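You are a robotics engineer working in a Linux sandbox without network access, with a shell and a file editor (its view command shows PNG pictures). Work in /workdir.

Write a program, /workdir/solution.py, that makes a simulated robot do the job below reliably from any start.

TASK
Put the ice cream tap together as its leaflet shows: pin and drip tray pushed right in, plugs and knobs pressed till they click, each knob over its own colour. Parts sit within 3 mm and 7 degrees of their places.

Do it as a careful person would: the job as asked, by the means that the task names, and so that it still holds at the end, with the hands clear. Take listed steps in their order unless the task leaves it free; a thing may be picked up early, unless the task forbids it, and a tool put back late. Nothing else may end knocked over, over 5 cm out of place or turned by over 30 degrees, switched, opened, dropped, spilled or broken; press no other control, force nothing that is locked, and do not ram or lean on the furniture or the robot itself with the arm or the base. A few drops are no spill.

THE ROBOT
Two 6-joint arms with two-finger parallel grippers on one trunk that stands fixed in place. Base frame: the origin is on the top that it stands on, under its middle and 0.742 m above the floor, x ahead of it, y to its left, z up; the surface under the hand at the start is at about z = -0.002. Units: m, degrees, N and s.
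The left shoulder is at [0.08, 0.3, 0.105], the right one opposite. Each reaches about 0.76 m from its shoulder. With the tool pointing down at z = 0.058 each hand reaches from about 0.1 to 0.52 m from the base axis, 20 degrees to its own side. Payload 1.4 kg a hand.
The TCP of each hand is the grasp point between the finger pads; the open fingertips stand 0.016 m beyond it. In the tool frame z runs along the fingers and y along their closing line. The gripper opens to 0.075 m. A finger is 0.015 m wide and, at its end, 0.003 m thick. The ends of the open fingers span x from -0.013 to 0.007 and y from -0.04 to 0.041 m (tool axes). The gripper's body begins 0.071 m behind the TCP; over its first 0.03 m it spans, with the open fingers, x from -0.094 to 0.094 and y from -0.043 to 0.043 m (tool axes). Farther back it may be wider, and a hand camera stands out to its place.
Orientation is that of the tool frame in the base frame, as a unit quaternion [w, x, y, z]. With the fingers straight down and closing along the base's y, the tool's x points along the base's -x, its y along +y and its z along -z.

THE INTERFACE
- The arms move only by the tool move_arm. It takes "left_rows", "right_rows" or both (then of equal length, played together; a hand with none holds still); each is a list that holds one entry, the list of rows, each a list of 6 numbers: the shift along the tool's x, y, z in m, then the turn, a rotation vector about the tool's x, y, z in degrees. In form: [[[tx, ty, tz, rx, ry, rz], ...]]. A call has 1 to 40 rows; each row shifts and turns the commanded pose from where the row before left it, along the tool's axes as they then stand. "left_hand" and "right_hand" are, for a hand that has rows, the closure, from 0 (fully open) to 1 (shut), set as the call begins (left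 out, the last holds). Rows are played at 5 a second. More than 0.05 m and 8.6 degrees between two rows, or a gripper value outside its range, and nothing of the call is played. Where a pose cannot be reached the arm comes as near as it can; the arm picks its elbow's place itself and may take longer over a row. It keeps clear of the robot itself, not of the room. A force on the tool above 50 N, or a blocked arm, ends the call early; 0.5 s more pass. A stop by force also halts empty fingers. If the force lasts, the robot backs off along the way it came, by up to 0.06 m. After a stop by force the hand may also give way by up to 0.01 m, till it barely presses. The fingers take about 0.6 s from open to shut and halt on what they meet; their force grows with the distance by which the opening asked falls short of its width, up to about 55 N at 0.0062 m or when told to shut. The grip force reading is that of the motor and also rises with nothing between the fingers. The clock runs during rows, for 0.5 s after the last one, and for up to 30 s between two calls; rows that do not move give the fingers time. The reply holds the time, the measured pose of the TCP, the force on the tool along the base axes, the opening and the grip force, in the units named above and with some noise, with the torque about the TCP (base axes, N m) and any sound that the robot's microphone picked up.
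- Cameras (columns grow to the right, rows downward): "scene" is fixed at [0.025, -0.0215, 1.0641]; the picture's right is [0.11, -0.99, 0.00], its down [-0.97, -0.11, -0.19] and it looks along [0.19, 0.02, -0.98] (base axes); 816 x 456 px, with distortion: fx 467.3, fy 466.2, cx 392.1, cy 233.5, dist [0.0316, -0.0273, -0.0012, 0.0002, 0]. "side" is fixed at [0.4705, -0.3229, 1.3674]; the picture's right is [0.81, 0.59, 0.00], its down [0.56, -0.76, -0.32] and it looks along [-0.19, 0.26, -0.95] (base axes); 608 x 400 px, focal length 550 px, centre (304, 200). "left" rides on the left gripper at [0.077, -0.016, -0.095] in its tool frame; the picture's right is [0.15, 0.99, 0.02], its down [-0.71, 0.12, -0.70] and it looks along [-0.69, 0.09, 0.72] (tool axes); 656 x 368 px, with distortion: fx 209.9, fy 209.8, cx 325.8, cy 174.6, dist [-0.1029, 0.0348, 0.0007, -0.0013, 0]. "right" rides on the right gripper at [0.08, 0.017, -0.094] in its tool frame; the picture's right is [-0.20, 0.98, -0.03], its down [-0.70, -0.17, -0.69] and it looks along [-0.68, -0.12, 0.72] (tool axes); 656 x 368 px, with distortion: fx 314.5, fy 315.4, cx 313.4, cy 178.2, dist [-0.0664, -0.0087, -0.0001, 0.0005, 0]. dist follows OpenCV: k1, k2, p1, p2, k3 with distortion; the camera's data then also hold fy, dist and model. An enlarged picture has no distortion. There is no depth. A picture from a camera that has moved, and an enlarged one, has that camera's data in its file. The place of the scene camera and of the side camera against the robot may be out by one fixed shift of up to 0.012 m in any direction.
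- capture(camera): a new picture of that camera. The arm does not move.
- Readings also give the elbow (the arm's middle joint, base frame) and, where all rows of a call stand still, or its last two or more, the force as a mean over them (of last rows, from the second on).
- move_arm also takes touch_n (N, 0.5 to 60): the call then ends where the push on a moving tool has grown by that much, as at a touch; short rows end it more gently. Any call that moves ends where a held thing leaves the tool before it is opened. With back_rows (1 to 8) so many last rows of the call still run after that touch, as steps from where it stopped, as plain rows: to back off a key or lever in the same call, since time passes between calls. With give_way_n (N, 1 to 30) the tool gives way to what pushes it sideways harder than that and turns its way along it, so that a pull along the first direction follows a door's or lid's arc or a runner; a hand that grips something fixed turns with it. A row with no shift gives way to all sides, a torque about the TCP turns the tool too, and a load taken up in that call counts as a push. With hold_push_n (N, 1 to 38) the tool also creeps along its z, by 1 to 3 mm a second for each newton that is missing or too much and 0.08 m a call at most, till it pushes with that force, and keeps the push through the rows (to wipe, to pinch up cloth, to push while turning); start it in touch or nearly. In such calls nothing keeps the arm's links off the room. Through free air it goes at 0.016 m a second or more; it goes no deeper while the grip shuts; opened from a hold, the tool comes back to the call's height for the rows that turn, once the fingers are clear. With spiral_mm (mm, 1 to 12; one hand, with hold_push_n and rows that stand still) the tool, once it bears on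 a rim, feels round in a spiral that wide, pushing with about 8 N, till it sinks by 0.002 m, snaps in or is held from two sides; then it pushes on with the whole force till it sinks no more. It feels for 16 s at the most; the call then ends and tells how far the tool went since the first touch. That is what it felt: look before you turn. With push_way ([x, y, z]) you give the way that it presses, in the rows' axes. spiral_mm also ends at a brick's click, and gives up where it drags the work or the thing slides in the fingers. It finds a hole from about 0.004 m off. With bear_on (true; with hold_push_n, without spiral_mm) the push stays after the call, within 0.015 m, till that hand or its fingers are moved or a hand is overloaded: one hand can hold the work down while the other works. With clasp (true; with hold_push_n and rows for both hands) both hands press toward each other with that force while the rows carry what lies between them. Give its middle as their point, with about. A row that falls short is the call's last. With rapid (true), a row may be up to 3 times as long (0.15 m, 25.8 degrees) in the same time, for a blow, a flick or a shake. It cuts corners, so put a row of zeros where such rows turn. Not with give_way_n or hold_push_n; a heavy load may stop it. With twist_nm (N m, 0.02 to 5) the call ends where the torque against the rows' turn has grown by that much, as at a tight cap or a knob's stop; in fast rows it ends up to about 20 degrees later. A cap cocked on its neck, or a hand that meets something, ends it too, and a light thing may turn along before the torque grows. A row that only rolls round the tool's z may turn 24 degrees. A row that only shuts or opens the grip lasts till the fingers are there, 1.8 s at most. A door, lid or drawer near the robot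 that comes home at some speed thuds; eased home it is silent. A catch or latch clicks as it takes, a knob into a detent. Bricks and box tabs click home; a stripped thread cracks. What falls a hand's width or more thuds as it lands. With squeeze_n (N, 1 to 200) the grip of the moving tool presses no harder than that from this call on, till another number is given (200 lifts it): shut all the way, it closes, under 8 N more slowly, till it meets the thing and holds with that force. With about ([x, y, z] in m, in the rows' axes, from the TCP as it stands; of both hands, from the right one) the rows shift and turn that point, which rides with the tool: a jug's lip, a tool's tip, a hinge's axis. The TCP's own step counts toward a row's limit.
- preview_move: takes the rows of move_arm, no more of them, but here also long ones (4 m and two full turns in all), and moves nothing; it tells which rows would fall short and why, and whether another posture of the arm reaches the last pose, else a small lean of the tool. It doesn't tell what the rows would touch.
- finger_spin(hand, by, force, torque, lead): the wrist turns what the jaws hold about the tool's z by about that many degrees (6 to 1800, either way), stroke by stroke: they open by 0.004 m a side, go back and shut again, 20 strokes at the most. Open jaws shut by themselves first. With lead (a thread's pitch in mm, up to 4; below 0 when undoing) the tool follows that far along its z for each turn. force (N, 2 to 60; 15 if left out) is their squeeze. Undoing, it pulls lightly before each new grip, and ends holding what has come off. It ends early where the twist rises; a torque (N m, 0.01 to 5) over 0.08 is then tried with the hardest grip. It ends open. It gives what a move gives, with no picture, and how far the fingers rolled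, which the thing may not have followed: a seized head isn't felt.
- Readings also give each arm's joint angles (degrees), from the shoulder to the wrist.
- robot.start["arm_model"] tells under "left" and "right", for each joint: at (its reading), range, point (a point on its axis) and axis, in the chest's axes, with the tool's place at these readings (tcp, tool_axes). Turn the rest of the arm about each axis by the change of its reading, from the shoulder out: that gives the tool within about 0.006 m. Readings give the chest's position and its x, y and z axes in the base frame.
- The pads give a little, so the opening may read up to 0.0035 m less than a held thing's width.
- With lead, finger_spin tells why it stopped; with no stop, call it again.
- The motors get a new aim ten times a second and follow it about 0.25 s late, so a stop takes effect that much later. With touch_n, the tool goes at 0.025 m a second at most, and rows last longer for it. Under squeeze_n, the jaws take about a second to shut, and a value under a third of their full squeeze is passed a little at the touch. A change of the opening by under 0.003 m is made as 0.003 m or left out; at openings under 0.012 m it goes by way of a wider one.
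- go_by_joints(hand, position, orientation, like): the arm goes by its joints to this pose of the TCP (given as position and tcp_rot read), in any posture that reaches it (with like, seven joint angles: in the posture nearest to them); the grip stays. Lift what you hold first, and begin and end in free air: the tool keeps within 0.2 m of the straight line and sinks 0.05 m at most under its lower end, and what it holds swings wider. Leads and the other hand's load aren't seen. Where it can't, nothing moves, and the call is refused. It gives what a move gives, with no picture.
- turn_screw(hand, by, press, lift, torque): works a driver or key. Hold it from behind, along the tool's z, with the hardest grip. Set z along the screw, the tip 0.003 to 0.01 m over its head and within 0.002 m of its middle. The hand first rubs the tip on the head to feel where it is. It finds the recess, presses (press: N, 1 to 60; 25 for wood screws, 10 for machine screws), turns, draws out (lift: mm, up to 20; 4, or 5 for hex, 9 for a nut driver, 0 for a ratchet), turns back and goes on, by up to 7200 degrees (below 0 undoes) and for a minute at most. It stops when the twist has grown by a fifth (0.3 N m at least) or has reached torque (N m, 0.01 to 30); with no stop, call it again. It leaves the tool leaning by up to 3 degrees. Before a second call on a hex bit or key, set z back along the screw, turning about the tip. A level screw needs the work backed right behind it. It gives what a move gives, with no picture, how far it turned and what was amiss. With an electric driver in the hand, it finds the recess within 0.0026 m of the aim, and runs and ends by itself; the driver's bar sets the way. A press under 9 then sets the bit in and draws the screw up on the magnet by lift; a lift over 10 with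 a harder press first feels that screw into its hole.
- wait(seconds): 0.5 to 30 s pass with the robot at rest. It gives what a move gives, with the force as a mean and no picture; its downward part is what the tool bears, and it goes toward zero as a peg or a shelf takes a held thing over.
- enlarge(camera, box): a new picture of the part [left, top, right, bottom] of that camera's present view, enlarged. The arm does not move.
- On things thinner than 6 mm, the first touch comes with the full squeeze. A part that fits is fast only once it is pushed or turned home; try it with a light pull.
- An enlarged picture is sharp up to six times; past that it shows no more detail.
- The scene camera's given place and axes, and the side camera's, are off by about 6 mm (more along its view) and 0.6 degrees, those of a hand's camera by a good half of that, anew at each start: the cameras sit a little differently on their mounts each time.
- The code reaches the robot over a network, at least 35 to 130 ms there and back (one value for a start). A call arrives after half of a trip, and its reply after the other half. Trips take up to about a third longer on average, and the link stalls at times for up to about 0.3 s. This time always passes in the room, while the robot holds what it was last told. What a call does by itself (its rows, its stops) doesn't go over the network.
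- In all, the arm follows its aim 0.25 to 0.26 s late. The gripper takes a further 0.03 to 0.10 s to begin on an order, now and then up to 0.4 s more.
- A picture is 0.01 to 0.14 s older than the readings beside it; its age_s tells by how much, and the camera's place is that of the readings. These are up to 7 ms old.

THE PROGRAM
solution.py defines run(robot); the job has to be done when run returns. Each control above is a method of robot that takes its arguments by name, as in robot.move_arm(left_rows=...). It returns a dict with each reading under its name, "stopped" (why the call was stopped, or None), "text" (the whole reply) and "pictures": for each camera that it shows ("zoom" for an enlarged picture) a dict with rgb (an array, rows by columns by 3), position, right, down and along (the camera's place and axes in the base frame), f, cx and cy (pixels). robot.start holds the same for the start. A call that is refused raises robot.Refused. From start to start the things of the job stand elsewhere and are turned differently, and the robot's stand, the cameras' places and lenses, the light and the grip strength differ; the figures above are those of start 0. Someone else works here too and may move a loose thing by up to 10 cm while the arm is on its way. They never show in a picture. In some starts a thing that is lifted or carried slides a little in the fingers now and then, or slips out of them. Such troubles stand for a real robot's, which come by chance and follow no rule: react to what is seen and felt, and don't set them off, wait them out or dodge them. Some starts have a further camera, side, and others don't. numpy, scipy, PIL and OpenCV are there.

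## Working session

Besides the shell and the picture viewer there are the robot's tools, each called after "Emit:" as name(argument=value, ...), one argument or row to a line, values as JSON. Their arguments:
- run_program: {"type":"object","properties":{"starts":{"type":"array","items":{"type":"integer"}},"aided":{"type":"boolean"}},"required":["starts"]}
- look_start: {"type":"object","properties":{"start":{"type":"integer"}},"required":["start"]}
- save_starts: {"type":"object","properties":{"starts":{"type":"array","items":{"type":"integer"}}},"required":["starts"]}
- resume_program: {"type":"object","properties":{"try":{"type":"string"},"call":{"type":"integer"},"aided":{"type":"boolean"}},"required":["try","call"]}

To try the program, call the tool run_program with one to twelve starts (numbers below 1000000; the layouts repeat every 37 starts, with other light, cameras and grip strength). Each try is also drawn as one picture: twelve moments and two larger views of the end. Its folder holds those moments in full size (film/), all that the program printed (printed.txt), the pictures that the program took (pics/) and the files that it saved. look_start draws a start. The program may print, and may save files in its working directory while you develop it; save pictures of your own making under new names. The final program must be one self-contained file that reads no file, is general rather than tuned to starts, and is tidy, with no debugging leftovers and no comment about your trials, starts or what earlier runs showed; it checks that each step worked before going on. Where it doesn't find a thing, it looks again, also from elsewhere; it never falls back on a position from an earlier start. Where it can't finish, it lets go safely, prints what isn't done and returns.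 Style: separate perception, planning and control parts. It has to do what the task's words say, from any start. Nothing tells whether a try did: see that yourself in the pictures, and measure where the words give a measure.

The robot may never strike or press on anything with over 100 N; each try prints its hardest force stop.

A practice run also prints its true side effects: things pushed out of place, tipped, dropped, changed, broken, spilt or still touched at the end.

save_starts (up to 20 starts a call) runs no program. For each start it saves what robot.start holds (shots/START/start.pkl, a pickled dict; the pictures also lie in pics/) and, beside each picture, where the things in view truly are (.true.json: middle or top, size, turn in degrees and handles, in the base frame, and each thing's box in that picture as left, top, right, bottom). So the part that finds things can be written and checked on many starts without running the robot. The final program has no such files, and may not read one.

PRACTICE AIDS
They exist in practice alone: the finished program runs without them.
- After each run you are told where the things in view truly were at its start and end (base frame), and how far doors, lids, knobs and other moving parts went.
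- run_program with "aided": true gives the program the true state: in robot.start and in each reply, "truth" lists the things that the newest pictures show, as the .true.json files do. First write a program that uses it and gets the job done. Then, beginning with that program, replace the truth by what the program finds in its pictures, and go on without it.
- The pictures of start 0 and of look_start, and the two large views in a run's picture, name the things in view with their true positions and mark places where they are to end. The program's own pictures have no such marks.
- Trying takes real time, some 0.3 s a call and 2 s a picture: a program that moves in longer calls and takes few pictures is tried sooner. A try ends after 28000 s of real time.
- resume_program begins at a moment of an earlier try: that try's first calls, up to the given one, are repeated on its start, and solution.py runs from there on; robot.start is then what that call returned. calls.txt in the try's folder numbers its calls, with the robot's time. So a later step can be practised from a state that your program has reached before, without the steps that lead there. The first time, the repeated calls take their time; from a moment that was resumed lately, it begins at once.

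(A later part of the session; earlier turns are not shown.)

```bash
cd /workdir && cat src/d_fit.py src/e_calibration.py
```

```text
from b_shapes import *

# ======================================================================================
# Perception: pictures, colours, and fitting shapes to the edges in pictures
# ======================================================================================

# For each colour: its hue and the leeway of that (degrees), its least and greatest strength.
TINTS = {'blue': (236, 20, 0.35, 9), 'orange': (63, 10, 0.7, 9), 'berry': (5, 14, 0.32, 1.0),
         'vanilla': (76, 12, 0.2, 0.55), 'cocoa': (40, 14, 0.22, 0.72)}


def tint_of(rgb):
    """Two numbers for a colour that do not depend on its brightness: red to green, yellow to blue."""
    logs = np.log(np.maximum(rgb, 0) + 8.0)
    return np.stack([logs[..., 0] - logs[..., 1], (logs[..., 0] + logs[..., 1]) / 2 - logs[..., 2]], -1)


def ramp(value, start, end):
    return np.clip((value - start) / (end - start), 0, 1)


def likeness(rgb, colour):
    """From 0 to 1: how much these colours look like the named one."""
    hue, leeway, least, most = TINTS[colour]
    tint = tint_of(rgb)
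    strength = np.linalg.norm(tint, axis=-1)
    off = np.abs(wrap(np.arctan2(tint[..., 1], tint[..., 0]) - hue * DEG)) / DEG
    return ramp(off, 1.8 * leeway, leeway) * ramp(strength, 0.45 * least, least) * ramp(strength, 1.25 * most, most)


def sample(image, pixels):
    flat = np.asarray(pixels, np.float32).reshape(-1, 2)
    padded = np.resize(flat, (math.ceil(max(len(flat), 1) / 512), 512, 2))
    values = cv2.remap(image, padded, None, cv2.INTER_LINEAR, borderMode=cv2.BORDER_REPLICATE)
    return values.reshape((-1,) + image.shape[2:])[:len(flat)].reshape(np.shape(pixels)[:-1] + image.shape[2:])


class Node:
    """Something rigid whose pose is sought. The columns of `spread` are the twists, along its own
    axes, by which the pose may be off (one standard deviation each)."""

    def __init__(self, frame, spread=None, shapes=(), scale=1.0, scale_spread=0.0, parent=None, traced=True):
        self.start, self.start_scale = frame, scale
        self.shapes, self.parent, self.traced = shapes, parent, traced
        spread = np.zeros((6, 0)) if spread is None or not len(spread) else np.asarray(spread, float)
        spread = np.diag(spread)[:, spread > 0] if spread.ndim == 1 else spread
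        self.spread = np.vstack([spread, np.zeros(spread.shape[1])])
        if scale_spread:
            self.spread = np.column_stack([self.spread, np.eye(7)[6] * scale_spread])
        self.state = np.zeros(self.spread.shape[1])
        self.covariance = self.spread @ self.spread.T
        self.support, self.points, self.shaded = 0.0, 0, False

    @property
    def local(self):
        return self.start @ small_motion(self.spread @ self.state)

    @property
    def frame(self):
        return self.local if self.parent is None else self.parent.frame @ self.local

    @property
    def scale(self):
        return self.start_scale * (1 + self.spread[6] @ self.state)

    def lineage(self):
        return [self] + (self.parent.lineage() if self.parent else [])

    def pull(self, points, gradients, own):
        """How readings with these gradients at these points change with the state."""
        frame = self.frame
        offsets, gradients = (points - frame[:3, 3]) @ frame[:3, :3], gradients @ frame[:3, :3]
        growth = (offsets * gradients).sum(1, keepdims=True) * own
        return np.hstack([gradients, np.cross(offsets, gradients), growth]) @ self.spread


class View:
    """A picture without distortion, with the colour cast taken out."""

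    def __init__(self, picture, white, camera):
        self.rgb = np.asarray(picture['rgb'], np.float32) / np.asarray(white, np.float32)
        self.focal, self.centre = float(picture['f']), np.array([picture['cx'], picture['cy']]) - 0.5
        self.size = np.array(self.rgb.shape[1::-1])
        self.camera, self.gripper = camera, []

    def project(self, points):
        local = apply(inverse(self.camera.frame), points)
        return local[..., :2] / np.maximum(local[..., 2:], 1e-3) * self.focal + self.centre

    def rays(self, pixels):
        flat = (np.asarray(pixels, float) - self.centre) / self.focal
        return unit(np.concatenate([flat, np.ones(flat.shape[:-1] + (1,))], -1)) @ self.camera.frame[:3, :3].T

    def on_level(self, pixels, height):
        eye, rays = self.camera.frame[:3, 3], self.rays(pixels)
        return eye + rays * (height - eye[2]) / np.minimum(rays[..., 2:], -1e-3)

    def shows(self, pixels, border=3):
        return ((pixels > border) & (pixels < self.size - 1 - border)).all(-1)


@functools.lru_cache(maxsize=64)
def ball_around(shapes):
    points = skin_of(shapes)
    centre = (points.min(0) + points.max(0)) / 2
    return centre, np.linalg.norm(points - centre, axis=1).max() + 4


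def first_hit(nodes, eye, rays):
    """The multiple of each ray at which it first meets a shape."""
    nearest = np.full(len(rays), np.inf)
    for node in nodes:
        back, size = inverse(node.frame), node.scale * MM
        own_eye, own_rays = apply(back, eye) / size, rays @ back[:3, :3].T / size
        centre, radius = ball_around(tuple(node.shapes))
        near = np.flatnonzero((np.cross(unit(own_rays), centre - own_eye) ** 2).sum(1) < radius ** 2)
        if len(near):
            own_rays = own_rays[near]
            nearest[near] = np.min([nearest[near]] + [s.entry(own_eye, own_rays) for s in node.shapes if s.solid], 0)
    return nearest


class Trace:
    """The edges of one node as one view should show them, and the steps of colour found near them."""

    def __init__(self, view, node, nodes, reach, spacing=7):
        self.view, self.node = view, node
        frame, size, eye = node.frame, node.scale * MM, view.camera.frame[:3, 3]
        own_eye = apply(inverse(frame), eye) / size
        self.step = float(np.clip(spacing * norm(own_eye) / view.focal, 1.0, 4.0))
        self.own_eye = own_eye
        self.solid = np.array([isinstance(shape, (Round, Prism)) and shape.colour is not None for shape in node.shapes])
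        found = [shape.edges(own_eye, self.step) for shape in node.shapes]
        owner = np.concatenate([np.full(len(edges[0]), i) for i, edges in enumerate(found)])
        points, along, out, code = (np.concatenate(column) for column in zip(*found))
        world = apply(frame, points * size)
        keep = np.flatnonzero((code != HIDDEN) & view.shows(view.project(world), 4))
        rays = world[keep] - eye
        sunk = np.array([6.0 if isinstance(shape, Mouth) else 1.0 for shape in node.shapes])[owner[keep]]
        keep = keep[first_hit(nodes + view.gripper, eye, rays) > 1 - sunk * MM / np.linalg.norm(rays, axis=1)]
        self.index, self.points, self.owner, self.code = keep, points[keep], owner[keep], code[keep]
        world = world[keep]
        self.pixels = view.project(world)
        self.tangent = unit(view.project(world + 1e-4 * along[keep] @ frame[:3, :3].T) - self.pixels)
        normal = self.tangent[:, ::-1] * [1, -1]
        outward = view.project(world + 1e-4 * out[keep] @ frame[:3, :3].T) - self.pixels
        self.normal = normal * np.where((normal * outward).sum(1) < 0, -1, 1)[:, None]
        beside = first_hit([node], eye, view.rays(self.pixels + 2.5 * self.normal))
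        self.code = np.where(np.isfinite(beside) & self.solid[self.owner], CREASE, self.code)
        self.per_metre = view.focal / np.maximum((world - eye) @ view.camera.frame[:3, 2], 0.02)
        self.fit = np.zeros(len(keep))
        if len(keep) and reach:
            self.search(int(np.clip(reach * np.median(self.per_metre), 4, 70)))

    def search(self, reach, kept=4):
        steps = np.arange(-reach - 4, reach + 5)
        line = self.pixels[:, None] + steps[:, None] * self.normal[:, None]
        colours = np.mean([sample(self.view.rgb, line + k * self.tangent[:, None]) for k in (-2, -1, 0, 1, 2)], 0)
        shade = colours[:, 4:-4].mean(2) + 30
        slope = np.linalg.norm(colours[:, 2:] - colours[:, :-2], axis=2)[:, 2:-2]
        before, middle, after = slope[:, :-2], slope[:, 1:-1], slope[:, 2:]
        inside = (colours[:, :-8] + colours[:, 1:-7] + colours[:, 2:-6]) / 3
        outside = (colours[:, 8:] + colours[:, 7:-1] + colours[:, 6:-2]) / 3
        contrast = middle / shade
        merit = ((middle >= before) & (middle > after)) * ramp(contrast, 0.02, 0.05) * contrast / (contrast + 0.06)
        merit *= self.view.shows(line[:, 4:-4], 2)
        for i in np.unique(self.owner):
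            rows = (self.owner == i) & (self.code == OUTLINE)
            merit[rows] *= self.plausible(self.node.shapes[i].colour, inside[rows], outside[rows])
        offset = steps[4:-4] + np.clip(0.5 * (after - before) / (2 * middle - before - after + 1e-6), -0.5, 0.5)
        best = np.argsort(-merit * np.exp(-0.5 * (offset / reach) ** 2), axis=1)[:, :kept]
        self.offsets, self.merits = np.take_along_axis(offset, best, 1), np.take_along_axis(merit, best, 1)

    def plausible(self, colour, inside, outside):
        if colour in TINTS:
            in_shade = 0.6 * self.node.shaded * ramp(inside.mean(-1) / (outside.mean(-1) + 5), 0.45, 0.25)
            return np.maximum(ramp(likeness(inside, colour) - 0.8 * likeness(outside, colour), 0.1, 0.6), in_shade)
        if colour == 'black':
            return ramp((inside.mean(-1) + 5) / (outside.mean(-1) + 5), 0.9, 0.55)
        if colour == 'shade':
            return 1.0 * (inside.mean(-1) < outside.mean(-1))
        return 1.0

    def measure(self, width):
        """Points, gradients, misses in pixels and weights, with steps trusted within `width` (m)."""
        camera = self.view.camera.frame
        world = apply(self.node.frame, self.points * self.node.scale * MM)
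        pixels = self.view.project(world)
        misses = self.offsets - ((pixels - self.pixels) * self.normal).sum(1, keepdims=True)
        width = np.maximum(width * self.per_metre, 0.8)
        trust = self.merits / (1 + (misses / width[:, None]) ** 2 / 2) ** 2
        best = trust.argmax(1)[:, None]
        miss, self.fit = np.take_along_axis(misses, best, 1)[:, 0], np.take_along_axis(trust, best, 1)[:, 0]
        depthwise = -((pixels - self.view.centre) * self.normal).sum(1) / self.view.focal
        gradients = np.column_stack([self.normal, depthwise]) @ camera[:3, :3].T * self.per_metre[:, None]
        return world, gradients, miss, self.fit * np.where(self.code == CREASE, 0.25, 1) / (2.5 * width) ** 2


def fit(views, nodes, reach, fine=0.25 * MM):
    """Moves nodes and cameras, each within its spread, till the shapes' edges lie on edges in the
    pictures. `reach` is how far off they may be at first. Sets each node's support (0 to 1)."""
    free = []
    for node in list(nodes) + [view.camera for view in views]:
        free += [n for n in node.lineage() if len(n.state) and n not in free]
    ends = np.cumsum([0] + [len(n.state) for n in free])
    span = {node: slice(a, b) for node, a, b in zip(free, ends, ends[1:])}
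    width, traces, normal = max(reach / 2, fine), [], np.eye(ends[-1])
    for _ in range(2 + max(0, round(math.log(width / fine, 2.5)))):
        traces = [Trace(view, node, nodes, 3 * width) for view in views for node in nodes if node.traced]
        traces = [trace for trace in traces if len(trace.points)]
        for share in (1.0, 1.0, 0.7, 0.5):
            normal, target = np.eye(ends[-1]), -np.concatenate([n.state for n in free] + [[]])
            for trace in traces:
                world, gradients, miss, weight = trace.measure(max(width * share, fine))
                rows = np.zeros((len(miss), ends[-1]))
                for sign, chain in ((1, trace.node.lineage()), (-1, trace.view.camera.lineage())):
                    for node in chain:
                        if node in span:
                            rows[:, span[node]] += sign * node.pull(world, gradients, node is trace.node and sign > 0)
                normal += (rows.T * weight) @ rows
                target += (rows.T * weight) @ miss
            change = np.linalg.solve(normal, target)
            for node in free:
                node.state = node.state + change[span[node]]
        width = max(width / 2.5, fine)
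    covariance = np.linalg.inv(normal)
    for node in free:
        node.covariance = node.spread @ covariance[span[node], span[node]] @ node.spread.T
    for node in nodes:
        fits = np.concatenate([t.fit[t.code == OUTLINE] for t in traces if t.node is node] + [[]])
        node.points, node.support = len(fits), float(fits.sum() / (len(fits) + 3))
    return traces


class Matcher:
    """Slides the edges of a node over a coarse copy of a picture, to find it from far off."""

    def __init__(self, view, point, radius, extent, grain):
        self.view, eye = view, view.camera.frame
        self.depth = max((point - eye[:3, 3]) @ eye[:3, 2], 0.03)
        self.step = max(grain * view.focal / self.depth, 0.7)
        self.reach = int(radius * view.focal / self.depth / self.step) + 1
        self.half = self.reach + int(min(extent * view.focal / self.depth, view.size.max()) / self.step) + 2
        self.middle = view.project(point)
        grid = np.moveaxis(np.mgrid[-self.half:self.half + 1, -self.half:self.half + 1], 0, -1)[..., ::-1]
        pixels = self.middle + self.step * grid
        self.rgb = sample(cv2.GaussianBlur(view.rgb, (0, 0), 0.5 * self.step), pixels)
        self.inside, self.maps = view.shows(pixels, 1), {}

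    def responses(self, colour):
        """For sixteen outward directions, how much each pixel looks like such an edge of this colour."""
        if colour not in self.maps:
            image = likeness(self.rgb, colour) if colour in TINTS else -np.log(self.rgb.mean(2) + 25)
            slope = -np.dstack([cv2.Sobel(image.astype(np.float32), -1, 1 - k, k) for k in (0, 1)]) / 8
            size = np.linalg.norm(slope, axis=2) + 1e-9
            signed = colour in TINTS or colour in ('black', 'shade')
            strength = self.inside * size ** 2 / (size ** 2 + (0.08 if signed else 0.025) ** 2)
            cosines = np.moveaxis(slope / size[..., None] @ ring(np.arange(16) * math.pi / 8)[:, :2].T, -1, 0)
            maps = (np.maximum(cosines, 0) if signed else cosines) ** 8 * strength
            self.maps[colour] = [cv2.GaussianBlur(cv2.dilate(m.astype(np.float32), np.ones((2, 2))), (3, 3), 0.7)
                                 for m in maps]
        return self.maps[colour]

    def best(self, traced, nodes):
        """The best score (0 to 1) of the traced nodes, and the shift that gives it."""
        total, count = np.zeros((2 * self.reach + 1,) * 2, np.float32), 3.0
        for node in traced:
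            trace = Trace(self.view, node, nodes, 0, spacing=2.5 * self.step)
            cells = np.round((trace.pixels - self.middle) / self.step + 0.5).astype(int) + self.half - self.reach
            bins = np.round(np.arctan2(trace.normal[:, 1], trace.normal[:, 0]) * 8 / math.pi).astype(int) % 16
            for (u, v), k, owner, code in zip(cells, bins, trace.owner, trace.code):
                if min(u, v) >= 0 and max(u, v) <= 2 * (self.half - self.reach):
                    colour, weight = (node.shapes[owner].colour, 1.0) if code == OUTLINE else (None, 0.5)
                    total += weight * self.responses(colour)[k][v:v + len(total), u:u + len(total)]
                    count += weight
        v, u = np.unravel_index(total.argmax(), total.shape)
        move = np.array([u - self.reach, v - self.reach, 0]) * self.step * self.depth / self.view.focal
        return float(total[v, u] / count), self.view.camera.frame[:3, :3] @ move
from c_models import *
from d_fit import *

# ======================================================================================
# Perception: where the hands and their cameras truly are, learnt from pictures of the tap
# ======================================================================================


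def camera_pose(picture):
    u, _, v = np.linalg.svd(np.array([picture['right'], picture['down'], picture['along']], float).T)
    return pose(u @ v, picture['position'])


class Arm:
    """What an arm reads, and how its true pose differs from that."""

    # The errors: joint offsets, joint play that fades as the arm moves on, sag under the arm's own
    # weight, the twist of the arm's foot, and the twist of the camera on its bracket.
    OFFSET, PLAY, SAG, FOOT, BRACKET = (slice(k, k + 6) for k in range(0, 30, 6))
    SPREAD = np.concatenate([np.array([1.5, 1.5, 1.5, 3, 3, 4]) * DEG, np.array([1, 1, 1, 2, 2, 2]) * 0.08 * DEG,
                             np.array([0.01, 0.2, 0.2, 0.6, 0.6, 0.6]) * DEG,
                             [3 * MM] * 3, [0.7 * DEG] * 3, [4 * MM] * 3, [0.4 * DEG] * 3])
    LINK_WEIGHTS = np.array([0, 10, 9, 4.5, 4, 7])

    def __init__(self, hand, start):
        self.hand, self.lens = hand, start['pictures'][hand]
        self.mirror = np.ones(6) if hand == 'left' else np.array([-1.0, 1, 1, 1, -1, -1])
        self.kinematics = Kinematics(start['arm_model'][hand], np.array(start['chest position']))
        self.errors, self.white, self.held = np.zeros(len(self.SPREAD)), np.ones(3), None
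        self.note(start)
        self.bracket = inverse(self.read) @ camera_pose(self.lens)

    def note(self, reply):
        w, x, y, z = reply[self.hand + '_tcp_rot']
        tool = pose(Rotation.from_quat([x, y, z, w]).as_matrix(), reply[self.hand + '_position'])
        self.q = self.kinematics.posture(reply[self.hand + '_joint angles'], tool)
        self.read = self.kinematics.forward(self.q)
        assert norm((tool - self.read)[:3, 3]) < 0.002, (tool, self.read)  # DEV
        self.width = reply[self.hand + '_width']
        self.force = np.array(reply[self.hand + '_force'])

    def bend(self, q, errors):
        """True joint angles less the read ones."""
        tool, points, axes = self.kinematics.chain(q)
        centres = (points + np.concatenate([points[..., 1:, :], tool[..., None, :3, 3]], -2)) / 2
        moments = np.flip(np.cumsum(np.flip(centres * self.LINK_WEIGHTS[:, None], -2), -2), -2)
        levers = moments - points * np.cumsum(self.LINK_WEIGHTS[::-1])[::-1, None]
        torques = levers[..., 0] * axes[..., 1] - levers[..., 1] * axes[..., 0]
        return errors[self.OFFSET] + errors[self.PLAY] + errors[self.SAG] * torques

    def foot(self, errors):
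        return shift(self.kinematics.base) @ small_motion(errors[self.FOOT]) @ shift(-self.kinematics.base)

    def tool_at(self, q, errors=None):
        errors = self.errors if errors is None else errors
        return self.foot(errors) @ self.kinematics.forward(q + self.bend(q, errors))

    def mount(self, errors=None):
        return self.bracket @ small_motion((self.errors if errors is None else errors)[self.BRACKET])

    def joints_for(self, tools, rounds=2):
        """The joint readings at which the tool truly has these poses, and the room left to a limit."""
        tools = inverse(self.foot(self.errors)) @ tools
        q, room = self.kinematics.solve(tools, self.bend(np.array([0, 0.3, 0, 1, 0, 0]), self.errors))
        for _ in range(rounds):
            q, room = self.kinematics.solve(tools, self.bend(q, self.errors))
        return q, room

    @property
    def tool(self):
        return self.tool_at(self.q)


class Calibration:
    """One estimate, with its covariance, of the tap's place, turn and size and of both arms' errors."""

    NOISE = np.diag([0.15 * MM] * 3 + [0.04 * DEG] * 3) ** 2

    def __init__(self, arms):
        count = len(Arm.SPREAD)
        self.span = {arm: slice(5 + i * count, 5 + (i + 1) * count) for i, arm in enumerate(arms)}
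        self.state = np.concatenate([[0, 0, 0, 0, 1.0]] + [arm.errors for arm in arms])
        self.covariance = np.diag(np.concatenate([[1, 1, 0.01, 3, 0.05]] + [Arm.SPREAD] * len(arms)) ** 2)
        for arm in arms:
            arm.errors = self.state[self.span[arm]]

    @property
    def tap(self):
        return pose(rot_about(2, self.state[3]), self.state[:3])

    @property
    def scale(self):
        return float(self.state[4])

    def indices(self, arm, which):
        return np.arange(len(self.state))[self.span[arm]][which]

    def set_bracket(self, arm, camera):
        at = self.indices(arm, Arm.BRACKET)
        self.state[at] = twist_between(arm.bracket, camera.frame)
        self.covariance[np.ix_(at, at)] = camera.covariance[:6, :6] + 9 * self.NOISE

    def travelled(self, arm, angle):
        at, kept = self.indices(arm, Arm.PLAY), math.exp(-angle / 0.8)
        self.state[at] *= kept
        self.covariance[at] *= kept
        self.covariance[:, at] *= kept
        self.covariance[at, at] += (1 - kept ** 2) * Arm.SPREAD[Arm.PLAY] ** 2

    def loosen_tap(self, distance):
        self.covariance[[0, 1, 3], [0, 1, 3]] += np.array([distance, distance, distance / 0.1]) ** 2

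    def miss(self, state, sighting):
        """The twist from where a camera was seen to be, against the tap, to where a state puts it."""
        arm, q, seen, _ = sighting
        errors = state[self.span[arm]]
        camera = inverse(pose(rot_about(2, state[3]), state[:3])) @ arm.tool_at(q, errors) @ arm.mount(errors)
        camera[:3, 3] /= state[4]
        return twist_between(seen, camera)

    def absorb(self, sightings, rounds=2):
        """Takes in sightings: arm, joint readings, camera pose against a tap of usual size, its covariance."""
        state, prior = self.state.copy(), np.linalg.inv(self.covariance)
        normal = prior
        for turn in range(rounds):
            normal, target = prior.copy(), prior @ (self.state - state)
            for sighting in sightings:
                miss, slopes = self.miss(state, sighting), np.zeros((6, len(state)))
                for k in np.r_[:5, self.span[sighting[0]]]:
                    slopes[:, k] = (self.miss(state + 1e-6 * (np.arange(len(state)) == k), sighting) - miss) / 1e-6
                stale = norm(sighting[1] - sighting[0].q) > 3 * DEG
                weight = np.linalg.inv(sighting[3] + self.NOISE * (20 if stale else 1))
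                if turn >= rounds / 2:
                    weight /= 1 + miss @ weight @ miss / 30
                normal += slopes.T @ weight @ slopes
                target -= slopes.T @ weight @ miss
            state += np.linalg.solve(normal, target)
        self.state[:], self.covariance = state, np.linalg.inv(normal)


class HandView(View):
    """A picture from a hand's camera, with that hand's fingers where they then were."""

    def __init__(self, arm, picture):
        super().__init__(picture, arm.white, None)
        self.arm, self.width = arm, arm.width
        self.q = arm.kinematics.solve(camera_pose(picture) @ inverse(arm.bracket))[0]
        self.anchor()

    def anchor(self, play=0.0, frame=None):
        """Puts the camera where the arm's model has it, free to be off by about `play` (m)."""
        mount = self.arm.mount()
        self.camera = Node(self.arm.tool_at(self.q) @ mount if frame is None else frame, [play] * 3 + [5 * play] * 3)
        self.tool = Node(inverse(mount), shapes=PALM, parent=self.camera, traced=False)
        self.gripper = [self.tool] + [Node(shift(EY * side * self.width / 2), shapes=shapes, parent=self.tool,
                                           traced=False) for side, shapes in FINGERS.items()]

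    def sighting(self, tap):
        seen = inverse(tap.frame) @ self.camera.frame
        seen[:3, 3] /= tap.scale
        return self.arm, self.q, seen, self.camera.covariance[:6, :6]


def colour_cast(views):
    """The colour that these views give to what is grey, which most of a room is."""
    colours = np.concatenate([view.rgb[::6, ::6].reshape(-1, 3) for view in views])
    colours = colours[(colours.mean(1) > np.median(colours) * 0.7) & (colours.max(1) < 250)]
    return np.median(colours / colours.mean(1, keepdims=True), 0)


def find_bracket(arm, views):
    """The camera's pose on the tool, from the fingers as views with different backgrounds show them."""
    camera = Node(arm.bracket, Arm.SPREAD[Arm.BRACKET])
    plain = copy.copy(views[0])
    plain.camera, plain.rgb = camera, sum(view.rgb for view in views) / len(views)
    fingers = [Node(shift(EY * side * plain.width / 2), shapes=shapes) for side, shapes in FINGERS.items()]
    fit([plain], fingers, 10 * MM)
    return camera


def dark_discs(view, height):
    """Place and radius of the dark, round patches in a view, taken to lie at that height."""
    grey, found = view.rgb.mean(2), []
    bright = cv2.blur(cv2.dilate(grey, np.ones((61, 61))), (31, 31))
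    for outline in cv2.findContours((grey < 0.42 * bright).astype(np.uint8), cv2.RETR_LIST, cv2.CHAIN_APPROX_NONE)[0]:
        if len(outline) >= 12:
            flat = (view.on_level(outline[:, 0], height)[:, :2] / MM).astype(np.float32)
            (x, y), radius = cv2.minEnclosingCircle(flat)
            if 4 < radius < 20 and cv2.contourArea(flat) > 0.5 * math.pi * radius ** 2:
                found.append((x * MM + 1j * y * MM, radius * MM))
    return np.array([f[0] for f in found], complex), np.array([f[1] for f in found])


def spot_tap(view, table, scale):
    """The tap's rough pose from the pattern of its five holes in one view, or None."""
    height = table + TOP * scale * MM
    places, radii = dark_discs(view, height)
    holes, best = (HOLES[:, 0] + 1j * HOLES[:, 1]) * scale * MM, None
    for (i, j), (a, b) in itertools.product(itertools.permutations(range(len(places)), 2), ((0, 2), (0, 4), (2, 3))):
        turn = (places[j] - places[i]) / (holes[b] - holes[a])
        if not 0.75 < abs(turn) < 1.3:
            continue
        origin = places[i] - turn * holes[a]
        misses = np.hypot(np.abs((origin + turn * holes)[:, None] - places),
                          1.5 * (HOLES[:, 2:] * scale * MM * abs(turn) - radii)).min(1) / (6 * MM)
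        score = np.minimum(misses, 1.5).sum()
        if (misses < 1).sum() >= 4 and (best is None or score < best[0]):
            best = score, origin, turn
    if best is None:
        return None
    _, origin, turn = best
    eye = view.camera.frame[:3, 3]
    top = eye + (np.array([origin.real, origin.imag, height]) - eye) / abs(turn)
    return pose(rot_about(2, np.angle(turn)), top - EZ * TOP * scale * MM)
```

```bash
cd /workdir && cat src/f_table.py dev/harness.py dev/lg.sh dev/ed.py
```

```text
from e_calibration import *

# ======================================================================================
# Perception: a map of the table, and the parts on it
# ======================================================================================

CELL, MAP_CORNER, MAP_SHAPE = 2.5 * MM, np.array([-0.2, -0.9]), (420, 720)
LEAFLET_WIDTH, LEAFLET_HEIGHT = 0.43, 0.28


def cell_of(points):
    cells = np.clip(np.round((points[..., :2] - MAP_CORNER) / CELL).astype(int), 0, np.array(MAP_SHAPE) - 1)
    return cells[..., 0], cells[..., 1]


def place_of(cells, height):
    flat = MAP_CORNER + CELL * np.asarray(cells, float)
    return np.concatenate([flat, np.full(flat.shape[:-1] + (1,), height)], -1)


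def disc(radius):
    steps = np.arange(-int(radius), int(radius) + 1)
    return (np.hypot(steps[:, None], steps) <= radius).astype(np.uint8)


def footprint(points, margin=0.0):
    mask = np.zeros(MAP_SHAPE, np.uint8)
    hull = cv2.convexHull(np.round((points[:, 1::-1] - MAP_CORNER[::-1]) / CELL * 16).astype(np.int32))
    cv2.fillConvexPoly(mask, hull, 1, shift=4)
    return cv2.dilate(mask, disc(margin / CELL)) > 0


def from_above(view, image, height):
    """An image with the view's outline, laid on the map at that height."""
    back, zoom = inverse(view.camera.frame), np.array(image.shape[1::-1]) / view.size
    lens = np.diag([*(view.focal * zoom), 1])
    lens[:2, 2] = (view.centre + 0.5) * zoom - 0.5
    plane = np.column_stack([back[:3, 1] * CELL, back[:3, 0] * CELL, apply(back, [*MAP_CORNER, height])])
    return cv2.warpPerspective(image, lens @ plane, MAP_SHAPE[::-1], flags=cv2.WARP_INVERSE_MAP | cv2.INTER_NEAREST)


class Part:
    """A part of the tap: on the table, in a hand or in its seat."""

    def __init__(self, kind, frame, rest=0, support=1.0):
        self.kind, self.frame, self.rest, self.support = kind, frame, rest, support
        self.seat, self.in_hand = None, None

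    def node(self, scale, spread=None):
        return Node(self.frame, spread, self.kind.shapes, scale, traced=spread is not None)

    def skin(self, scale):
        return apply(self.frame, self.kind.skin * scale * MM)

    def middle(self, scale):
        return apply(self.frame, self.kind.middle * scale * MM)


def find_boards(points, table, facing):
    """The boards (leaflets) that lean back about that way: the lower and upper corners of each."""
    boards = []
    headings, slopes = np.meshgrid(facing + np.arange(-15, 16, 1.0) * DEG, np.arange(56, 76, 2.5) * DEG)
    normals = (ring(headings) - EZ / np.tan(slopes)[..., None]).reshape(-1, 3)
    points = points - table * EZ
    for _ in range(7):
        high = points[points[:, 2] > 0.02]
        votes = np.array([np.bincount(np.clip(high @ n / 0.004, 0, 249).astype(int), minlength=250) for n in normals])
        votes[:, [0, -1]] = 0
        best, offset = np.unravel_index(ndimage.uniform_filter1d(votes * 1.0, 3).argmax(), votes.shape)
        back, slope, offset = level(headings.flat[best]), math.tan(slopes.flat[best]), (offset + 0.5) * 0.004
        along, behind = np.cross(EZ, back), points @ normals[best] - offset
        strips = np.round(points @ along / 0.005).astype(int) + 300
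        counts = np.bincount(strips[(np.abs(behind) < 0.008) & (points[:, 2] > 0.035)], minlength=600)
        runs, _ = ndimage.label(ndimage.binary_closing(ndimage.binary_opening(counts >= 5, [1] * 2), [1] * 10))
        run = np.flatnonzero(runs == np.bincount(runs, counts * (runs > 0)).argmax())
        within = (strips >= run[0] - 3) & (strips <= run[-1] + 3)
        on_it = points[within & (np.abs(behind) < 0.008), 2]
        if runs.any() and (on_it > 0.06).sum() > 60 and ((on_it > 0.02) & (on_it < 0.06)).sum() > 60 and len(run) > 24:
            ends = (run[[0, -1]] + [-301, -299]) * 0.005
            far = int(ends.sum() > 0)
            ends[far] += (2 * far - 1) * max(LEAFLET_WIDTH - np.ptp(ends), 0)
            boards.append(np.array([[back * (offset + z / slope) + along * end + EZ * (table + z) for end in ends]
                                    for z in (0, LEAFLET_HEIGHT)]))
            points = points[~within | (behind < -0.02)]
        else:
            points = points[~within | (np.abs(behind) > 0.008)]
    return boards


class Overview:
    """What a set of views says about each place on the table."""

    def __init__(self, views, tap, table):
        self.views, self.table, self.blockers = views, table, [tap]
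        self.small = [cv2.resize(view.rgb, None, fx=0.5, fy=0.5, interpolation=cv2.INTER_AREA) for view in views]
        self.clear = [self.unblocked(view, small) for view, small in zip(views, self.small)]
        self.agreement, self.surface = self.sweep()
        cells = np.argwhere((self.agreement > 0.22) & ~footprint(apply(tap.frame, skin_of(tap.shapes) * MM), 0.03))
        cloud = place_of(cells, table) + EZ * self.surface[tuple(cells.T)][:, None]
        self.boards = find_boards(cloud, table, heading(tap.frame[:3, 0]))
        for board in self.boards:
            face = np.vstack([board[0], board[1, ::-1]]) / MM
            self.blockers.append(Node(np.eye(4), shapes=[Prism(face, face - 5 * EZ, None)], traced=False))
        self.clear = [self.unblocked(view, small) for view, small in zip(views, self.small)]
        self.plain = [self.plain_grey(small) * clear for small, clear in zip(self.small, self.clear)]
        self.seen, votes = self.count(self.clear, 0), self.count(self.plain, 0)
        bare = ndimage.binary_opening((votes >= 1) & (votes >= 0.26 * self.seen), disc(1.5))
        labels, _ = ndimage.label(bare)
        self.bare = bare & (np.bincount(labels.ravel())[labels] * CELL ** 2 > 0.07 ** 2)

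    def unblocked(self, view, small):
        coarse = np.moveaxis(np.mgrid[2:view.size[1]:4, 2:view.size[0]:4], 0, -1)[..., ::-1]
        rays = view.rays(coarse).reshape(-1, 3)
        clear = np.isinf(first_hit(view.gripper + self.blockers, view.camera.frame[:3, 3], rays)) & (rays[:, 2] < -0.3)
        return cv2.erode(cv2.resize(clear.reshape(coarse.shape[:2]).astype(np.uint8), small.shape[1::-1]), disc(3.2))

    @staticmethod
    def plain_grey(small):
        smooth, grey = cv2.GaussianBlur(small, (0, 0), 0.6), small.mean(2)
        slope = np.hypot(*(cv2.Sobel(np.log(smooth + 20), -1, k, 1 - k) for k in (0, 1))).max(2) / 8
        plain = (slope < 0.028) & (np.linalg.norm(tint_of(smooth), axis=2) < 0.15) & (grey > 0.4 * np.percentile(grey, 70))
        return cv2.morphologyEx(plain.astype(np.uint8), cv2.MORPH_OPEN, disc(3.2))

    def count(self, images, height):
        return sum(from_above(view, image, self.table + height) for view, image in zip(self.views, images))

    def sweep(self):
        """For each place, how well the views' fine detail agrees at the best height, and that height."""
        details = []
        for small, clear in zip(self.small, self.clear):
            logs = np.log(small + 30)
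            detail = cv2.GaussianBlur(logs, (0, 0), 0.7) - cv2.GaussianBlur(logs, (0, 0), 2.25)
            detail /= np.sqrt(cv2.GaussianBlur((detail ** 2).sum(2), (0, 0), 2.5) + 0.03 ** 2)[..., None]
            details.append(np.dstack([detail * clear[..., None], clear]).astype(np.float32))
        best, surface = np.zeros((2,) + MAP_SHAPE, np.float32)
        for height in np.arange(0, 0.22, 0.004):
            total, squares = np.zeros((2,) + MAP_SHAPE + (4,), np.float32)
            for view, detail in zip(self.views, details):
                laid = from_above(view, detail, self.table + height)
                total += laid
                cv2.accumulateSquare(laid, squares)
            pairs = total * total - squares
            score = cv2.blur(cv2.transform(pairs, np.float32([[1, 1, 1, 0]])) / (pairs[..., 3] + 6), (7, 7))
            surface[score > best] = height
            best = np.maximum(best, score)
        return best, surface

    def hull(self, tables):
        """For each place, the height of the lowest line of sight over it to one of these pixels."""
        heights = np.full(MAP_SHAPE, 0.12, np.float32)
        for height in np.arange(0.115, 0, -0.005):
            heights[self.count(tables, height) >= 1] = height
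        return heights

    def heights(self, explained):
        """How high the things may be that are not explained: each no higher than the lowest line of
        sight over it to bare table. Shadows and tape hide no more table than they cover, and are left
        out. Also gives the places that are not bare."""
        onto_bare = [self.bare[cell_of(view.on_level(np.moveaxis(np.indices(clear.shape), 0, -1)[..., ::-1] * 2 + 0.5,
                                                     self.table))] * clear for view, clear in zip(self.views, self.clear)]
        heights = self.hull([cv2.dilate(plain * bare, disc(1)) for plain, bare in zip(self.plain, onto_bare)])
        clutter = ndimage.binary_opening(~self.bare & ~explained & (self.seen >= 2), disc(2.3))
        breadth = cv2.dilate(ndimage.distance_transform_edt(clutter).astype(np.float32) * CELL, disc(10))
        relief = cv2.dilate(cv2.blur((heights - self.hull(onto_bare)) * clutter, (5, 5)), disc(10))
        self.relief = relief  # DEV
        heights = np.minimum(heights, 3.5 * breadth - 0.015) * ((relief > 0.007) | (breadth > 0.028))
        heights = np.maximum(heights, self.surface * (self.agreement > 0.4))
        heights = cv2.medianBlur((heights * clutter * (heights > 0.021)).astype(np.float32), 5)
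        for board in self.boards:
            cells = np.argwhere(footprint(board.reshape(4, 3), 5 * MM))
            rise = (board[1, 0] - board[0, 0]) * [1, 1, 0]
            heights[tuple(cells.T)] = 0.02 + LEAFLET_HEIGHT * (place_of(cells, 0) - board[0, 0]) @ rise / (rise @ rise)
        return heights, ~(self.bare | explained)

    def share(self, test, heights):
        """The share of views in which each place passes a test, at the worst of these heights."""
        images = [(test(small, plain) * clear).astype(np.float32)
                  for small, plain, clear in zip(self.small, self.plain, self.clear)]
        return np.min([self.count(images, z) / (self.count(self.clear, z) + 0.7) for z in heights], 0)

    def leads(self, kind):
        """Places where a part of this kind may lie, the likeliest first."""
        if kind.colour in TINTS:
            share = self.share(lambda small, plain: likeness(small, kind.colour), [0.012])
        elif kind.colour == 'black':
            share = self.share(lambda small, plain: ramp(small.max(2) / np.percentile(small, 70), 0.6, 0.4), [0.01])
        else:
            share = self.share(lambda small, plain: (1 - plain) * ramp(np.linalg.norm(tint_of(small), axis=2), 0.3, 0.15),
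                               [0.004, 0.018])
        share = share.astype(np.float32)
        inner, outer = (20, 70) if kind is TRAY else (5, 25)
        peak = cv2.GaussianBlur(share, (0, 0), inner * MM / CELL) - cv2.GaussianBlur(share, (0, 0), outer * MM / CELL)
        near_bare = ndimage.distance_transform_edt(~self.bare) * CELL < outer * MM + 0.015
        cells = np.argwhere((peak == cv2.dilate(peak, disc(7))) & (peak > 0.15) & near_bare)
        return place_of(cells[np.argsort(-peak[tuple(cells.T)])], self.table)


def resting_spread(frame, slide, turn, sink=1.0 * MM, tilt=0.5 * DEG):
    """The spread of a part that may slide and turn on the table."""
    return np.kron(np.eye(2), frame[:3, :3].T) @ np.diag([slide, slide, sink, tilt, tilt, turn])


def open_views(views, point, radius, blockers):
    """The views that show most of a ball, the sharpest first."""
    points, rated = point + np.vstack([ring(np.arange(8) * math.pi / 4), 0 * EZ]) * radius, []
    for view in views:
        eye = view.camera.frame[:3, 3]
        shown = view.shows(view.project(points)) & (first_hit(view.gripper + blockers, eye, points - eye) > 1)
        if shown.mean() > 0.6:
            rated.append((shown.mean() ** 3 * view.focal / norm(point - eye), view))
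    return [view for _, view in sorted(rated, key=lambda pair: -pair[0])]


def match_part(kind, views, place, radius, scale, blockers, rests):
    """The part of this kind that best explains the views near a place on the table."""
    middle = kind.resting(0, place, 0, scale) @ shift(kind.middle * scale * MM)
    matchers = [Matcher(view, middle[:3, 3], radius, 1.3 * kind.radius * MM, 1.2 * MM) for view in views]
    guesses = []
    for rest in rests:
        for yaw in kind.yaws(rest, min(15 * DEG, 6 / kind.radius)):
            node = Node(kind.resting(rest, place, yaw, scale), shapes=kind.shapes, scale=scale)
            found = [matcher.best([node], [node] + blockers) for matcher in matchers]
            guesses.append((sum(score for score, _ in found), rest, node.frame, found))
    best = None
    for _, rest, frame, found in sorted(guesses, key=lambda guess: -guess[0])[:4]:
        centre = apply(frame, kind.middle * scale * MM)
        view, (_, move) = max(zip(views, found), key=lambda pair: pair[1][0])
        frame = shift(view.on_level(view.project(centre + move), centre[2]) - centre) @ frame
        part = refine_part(Part(kind, frame, rest), views, scale, blockers, 3 * MM)
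        if best is None or part.support > best.support:
            best = part
    return best


def refine_part(part, views, scale, blockers, reach):
    node = part.node(scale, resting_spread(part.frame, 10 * MM, 20 * DEG))
    for view in views:
        view.anchor(0.8 * MM if len(views) > 1 else 0.0)
    fit(views, [node] + blockers, reach, 0.4 * MM)
    for view in views:
        view.anchor()
    return Part(part.kind, node.frame, part.rest, node.support)


def find_parts(overview, kind, wanted, scale, taken, rests):
    """Parts of a kind outside the places that are taken, the surest first."""
    found, tried = [], taken.copy()
    for place in overview.leads(kind)[:wanted + 11]:
        views = open_views(overview.views, place + 0.012 * EZ, min(kind.radius, 40) * MM, overview.blockers)[:3]
        if len(views) >= 2 and not tried[cell_of(place)]:
            part = match_part(kind, views, place, (12 + 0.15 * kind.radius) * MM, scale, overview.blockers, rests)
            if part.support > 0.3 and tried[cell_of(apply(part.frame, kind.cover * scale * MM))].mean() < 0.2:
                found.append(part)
                tried |= footprint(part.skin(scale), 4 * MM)
        if sum(part.support > 0.55 for part in found) >= wanted:
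            break
    return sorted(found, key=lambda part: -part.support)

# ---- DEV harness ----
import pickle, os, sys, time, traceback, types, gzip
np.set_printoptions(precision=3, suppress=True, linewidth=220)
H = types.SimpleNamespace(n=0, t=0.0, f=None, t0=time.time(), pics=0, opts=__OPTS__, seats=0)


def log(*a):
    if H.f: print(f'[{H.n} {H.t:.0f}s]', *a, file=H.f, flush=True)
    else: print(*a)


class _P(pickle.Pickler):
    def persistent_id(self, o):
        if isinstance(o, Kind): return ('kind', o.name)
        if isinstance(o, Wrapped): return ('robot', 0)
        if isinstance(o, type) and globals().get(o.__name__) is o and o.__module__ == World.__module__: return ('cls', o.__name__)
        return None
    def reducer_override(self, o):
        if isinstance(o, np.ndarray) and o.dtype == np.float32 and o.ndim == 3 and o.shape[2] == 3 and o.size > 50000:
            return np.asarray, (o.astype(np.float16), 'float32')
        return NotImplemented


class _U(pickle.Unpickler):
    def persistent_load(self, k):
        return {x.name: x for x in STOCK}[k[1]] if k[0] == 'kind' else None if k[0] == 'robot' else globals()[k[1]]


def dump(tag, o):
    if H.f:
        with open(f'dbg/{H.n:04d}_{tag}.pkl', 'wb') as f: _P(f).dump(o)


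def undump(path):
    return _U(open(path, 'rb')).load()


def slim(world):
    w = copy.copy(world)
    if w.overview: w.overview = types.SimpleNamespace(blockers=w.overview.blockers)
    return w


def checkpoint(job):
    o = job.world.overview
    job.world.overview = slim(job.world).overview
    dump('ck', job)
    job.world.overview = o
    log('CHECKPOINT real %.0f cpu %.0f pics %d' % (time.time() - H.t0, time.process_time(), H.pics))
    if H.seats >= H.opts.get('stop', 999): raise SystemExit
    H.seats += 1


def show(tag, views, nodes):
    if not H.f and not H.opts.get('show'): return
    out = []
    for view in views:
        im = np.ascontiguousarray(np.clip(view.rgb[..., ::-1], 0, 255).astype(np.uint8))
        for node in nodes:
            if node.traced:
                t = Trace(view, node, nodes, 1.2 * MM)
                if len(t.points): t.measure(0.4 * MM)
                for p, f in zip(t.pixels, t.fit): cv2.circle(im, tuple(int(x) for x in p * 16), 22, (0, 255, 0) if f > .25 else (0, 0, 255), -1, cv2.LINE_AA, 4)
        out.append(cv2.resize(im, None, fx=480 / im.shape[0], fy=480 / im.shape[0], interpolation=cv2.INTER_AREA)[:480])
    cv2.imwrite(f'dbg/{H.n:04d}_{tag}.jpg' if H.f else H.opts['show'], np.hstack(out))


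def show_map(world):
    h = world.heights()
    im = cv2.applyColorMap(np.clip(h / .28 * 255, 0, 255).astype(np.uint8), cv2.COLORMAP_TURBO)
    im[h < .002] = 225; im[(h < .002) & world.covered] = 170
    cv2.imwrite(f'dbg/{H.n:04d}_map.png' if H.f else 'tmp/m.png', im[60:368, 72:580][::-1, ::-1])


class Wrapped:
    def __init__(self, robot):
        self.robot, self.start, self.Refused = robot, robot.start, robot.Refused
        self.calls = open('dbg/calls.txt', 'w')

    def __getattr__(self, name):
        def call(**k):
            r = getattr(self.robot, name)(**k)
            H.n += 1; H.t = r.get('t', H.t); H.pics += name in ('enlarge', 'capture')
            print(H.n, name, r['text'].replace('\n', ' | '), file=self.calls, flush=True)
            extra = {a: b for a, b in r.items() if not a.startswith(('left_', 'right_', 'chest', 'left joints', 'right joints')) and a not in ('t', 'text', 'pictures') and b}
            if extra: log('!!', name, extra)
            return r
        return call


def _spied(name):
    plain = getattr(World, name)
    def spy(self, *a, **k):
        if H.opts.get('spy', 1): dump(name, (slim(self), a, k))
        return plain(self, *a, **k)
    setattr(World, name, spy)


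for _name in ('recognise', 'watch_held', 'watch_seated'): _spied(_name)
_run = run


def run(robot):
    cv2.setNumThreads(1)
    os.makedirs('dbg', exist_ok=True)
    H.f, H.t0, robot = open('dbg/log.txt', 'w'), time.time(), Wrapped(robot)
    try:
        if H.opts.get('resume') and robot.start['t'] > 1:
            job = undump(H.opts['resume'])
            H.n = int(os.path.basename(H.opts['resume'])[:4])
            for d in job.drivers.values(): d.robot = robot
            job.robot = robot
            for old, new in zip(sum(job.steps, []), sum(leaflet_steps(job.world.flavours), [])):
                old.__dict__.update({k: v for k, v in new.__dict__.items() if k not in old.__dict__ or k not in ('part', 'done', 'clicked')})
            if 'left_position' in robot.start: job.world.note(robot.start)
            try:
                job.assemble(); job.clear_hands()
            except Setback as e:
                log('SETBACK', e); print('Setback:', e)
                if H.opts.get('go', 1): job.work()
        else:
            _run(robot)
    except SystemExit:
        pass
    except Exception:
        log(traceback.format_exc()); print(traceback.format_exc().strip().split("\n")[-1])
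    log('END real %.0f cpu %.0f pics %d' % (time.time() - H.t0, time.process_time(), H.pics))
#!/bin/bash
# lg.sh run start [from] [to]
awk -v a=${3:-0} -v b=${4:-99999} '{n=substr($1,2)+0; if(substr($1,1,1)!="[" || (n>=a && n<=b)) print}' /workdir/runs/$(printf %03d $1)_start$2/dbg/log.txt | grep -v "${SKIP:-  feed\|  tap \|travel\|CHECKP\|\] cal}" | sed 's/  */ /g; s/\[ /[/g; s/array//g; s/np.float64//g' | cut -c1-${W:-170}
def sub(f,a,b,n=1):
    f='/workdir/src/'+f+'.py' if '/' not in f else f;s=open(f).read()
    assert s.count(a)>=1,(f,'missing',a[:70]);assert n==0 or s.count(a)==n,(f,s.count(a),a[:70])
    open(f,'w').write(s.replace(a,b))
def between(f,a,b,new):
    f='/workdir/src/'+f+'.py' if '/' not in f else f;s=open(f).read()
    assert s.count(a)==1,(f,s.count(a),a);i=s.index(a);j=len(s) if b is None else s.index(b,i+1)
    open(f,'w').write(s[:i]+new+s[j:])
```

```bash
cd /workdir && python3 dev/m.py 456 816 start0/pics/000_scene.png start0/pics/000_side.png; cat dev/m.py; ls runs/014_start0 runs/013_start5; grep -n "body\|other arm" runs/013_start*/dbg/log.txt | cut -c1-400
```

```text
import sys,cv2,numpy as np,os
# m.py height maxwidth files
h,W=int(sys.argv[1]),int(sys.argv[2]);rows=[[]];x=0
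if os.path.exists('/workdir/tmp/m.png'): os.remove('/workdir/tmp/m.png')
for f in sys.argv[3:]:
    im=cv2.imread(f);s=min(h/im.shape[0],W/im.shape[1]);im=cv2.resize(im,(int(im.shape[1]*s),int(im.shape[0]*s)),interpolation=cv2.INTER_AREA);im=np.pad(im,((0,h-im.shape[0]),(0,0),(0,0)))
    n=(f.split('start')[1].split('/')[0]+':' if 'start' in f else '')+os.path.basename(f)[:-4]
    cv2.putText(im,n,(3,14),0,0.45,(0,0,0),3);cv2.putText(im,n,(3,14),0,0.45,(0,255,255),1)
    if x+im.shape[1]>W: rows.append([]);x=0
    rows[-1].append(im);x+=im.shape[1]
rows=[np.hstack(r) for r in rows];w=max(r.shape[1] for r in rows)
cv2.imwrite('/workdir/tmp/m.png',np.vstack([np.pad(r,((0,0),(0,w-r.shape[1]),(0,0))) for r in rows]))
runs/013_start5:
calls.txt
dbg
film
film.png
pics
printed.txt
solution.py

runs/014_start0:
calls.txt
data.pkl
dbg
film
film.png
pics
printed.txt
solution.py
runs/013_start0/dbg/log.txt:212:[248 555s] !! move_arm {'left hand out of reach, approached as far as the arm can': "row 1 (row 1: the arm would meet the robot's body; short by 0.004 m and 0.0 degrees)"}
runs/013_start0/dbg/log.txt:213:[248 555s] SETBACK the left arm was stopped: row 1 (row 1: the arm would meet the robot's body; short by 0.004 m and 0.0 degrees)
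runs/013_start5/dbg/log.txt:281:[342 593s] !! move_arm {'left hand out of reach, approached as far as the arm can': "row 1 (row 1: the arm would meet the robot's body; short by 0.006 m and 1.0 degrees)"}
runs/013_start5/dbg/log.txt:282:[342 593s] SETBACK the left arm was stopped: row 1 (row 1: the arm would meet the robot's body; short by 0.006 m and 1.0 degrees)
runs/013_start5/dbg/log.txt:332:[403 748s] !! move_arm {'left hand out of reach, approached as far as the arm can': "row 1 (row 1: the arm would meet the robot's body; short by 0.006 m and 0.0 degrees)"}
runs/013_start5/dbg/log.txt:333:[403 748s] SETBACK the left arm was stopped: row 1 (row 1: the arm would meet the robot's body; short by 0.006 m and 0.0 degrees)
runs/013_start7/dbg/log.txt:281:[346 562s] !! move_arm {'right hand out of reach, approached as far as the arm can': 'row 3 (row 3: the arm would meet the other arm; short by 0.003 m and 1.0 degrees)'}
runs/013_start7/dbg/log.txt:282:[346 562s] SETBACK the right arm was stopped: row 3 (row 3: the arm would meet the other arm; short by 0.003 m and 1.0 degrees)
```

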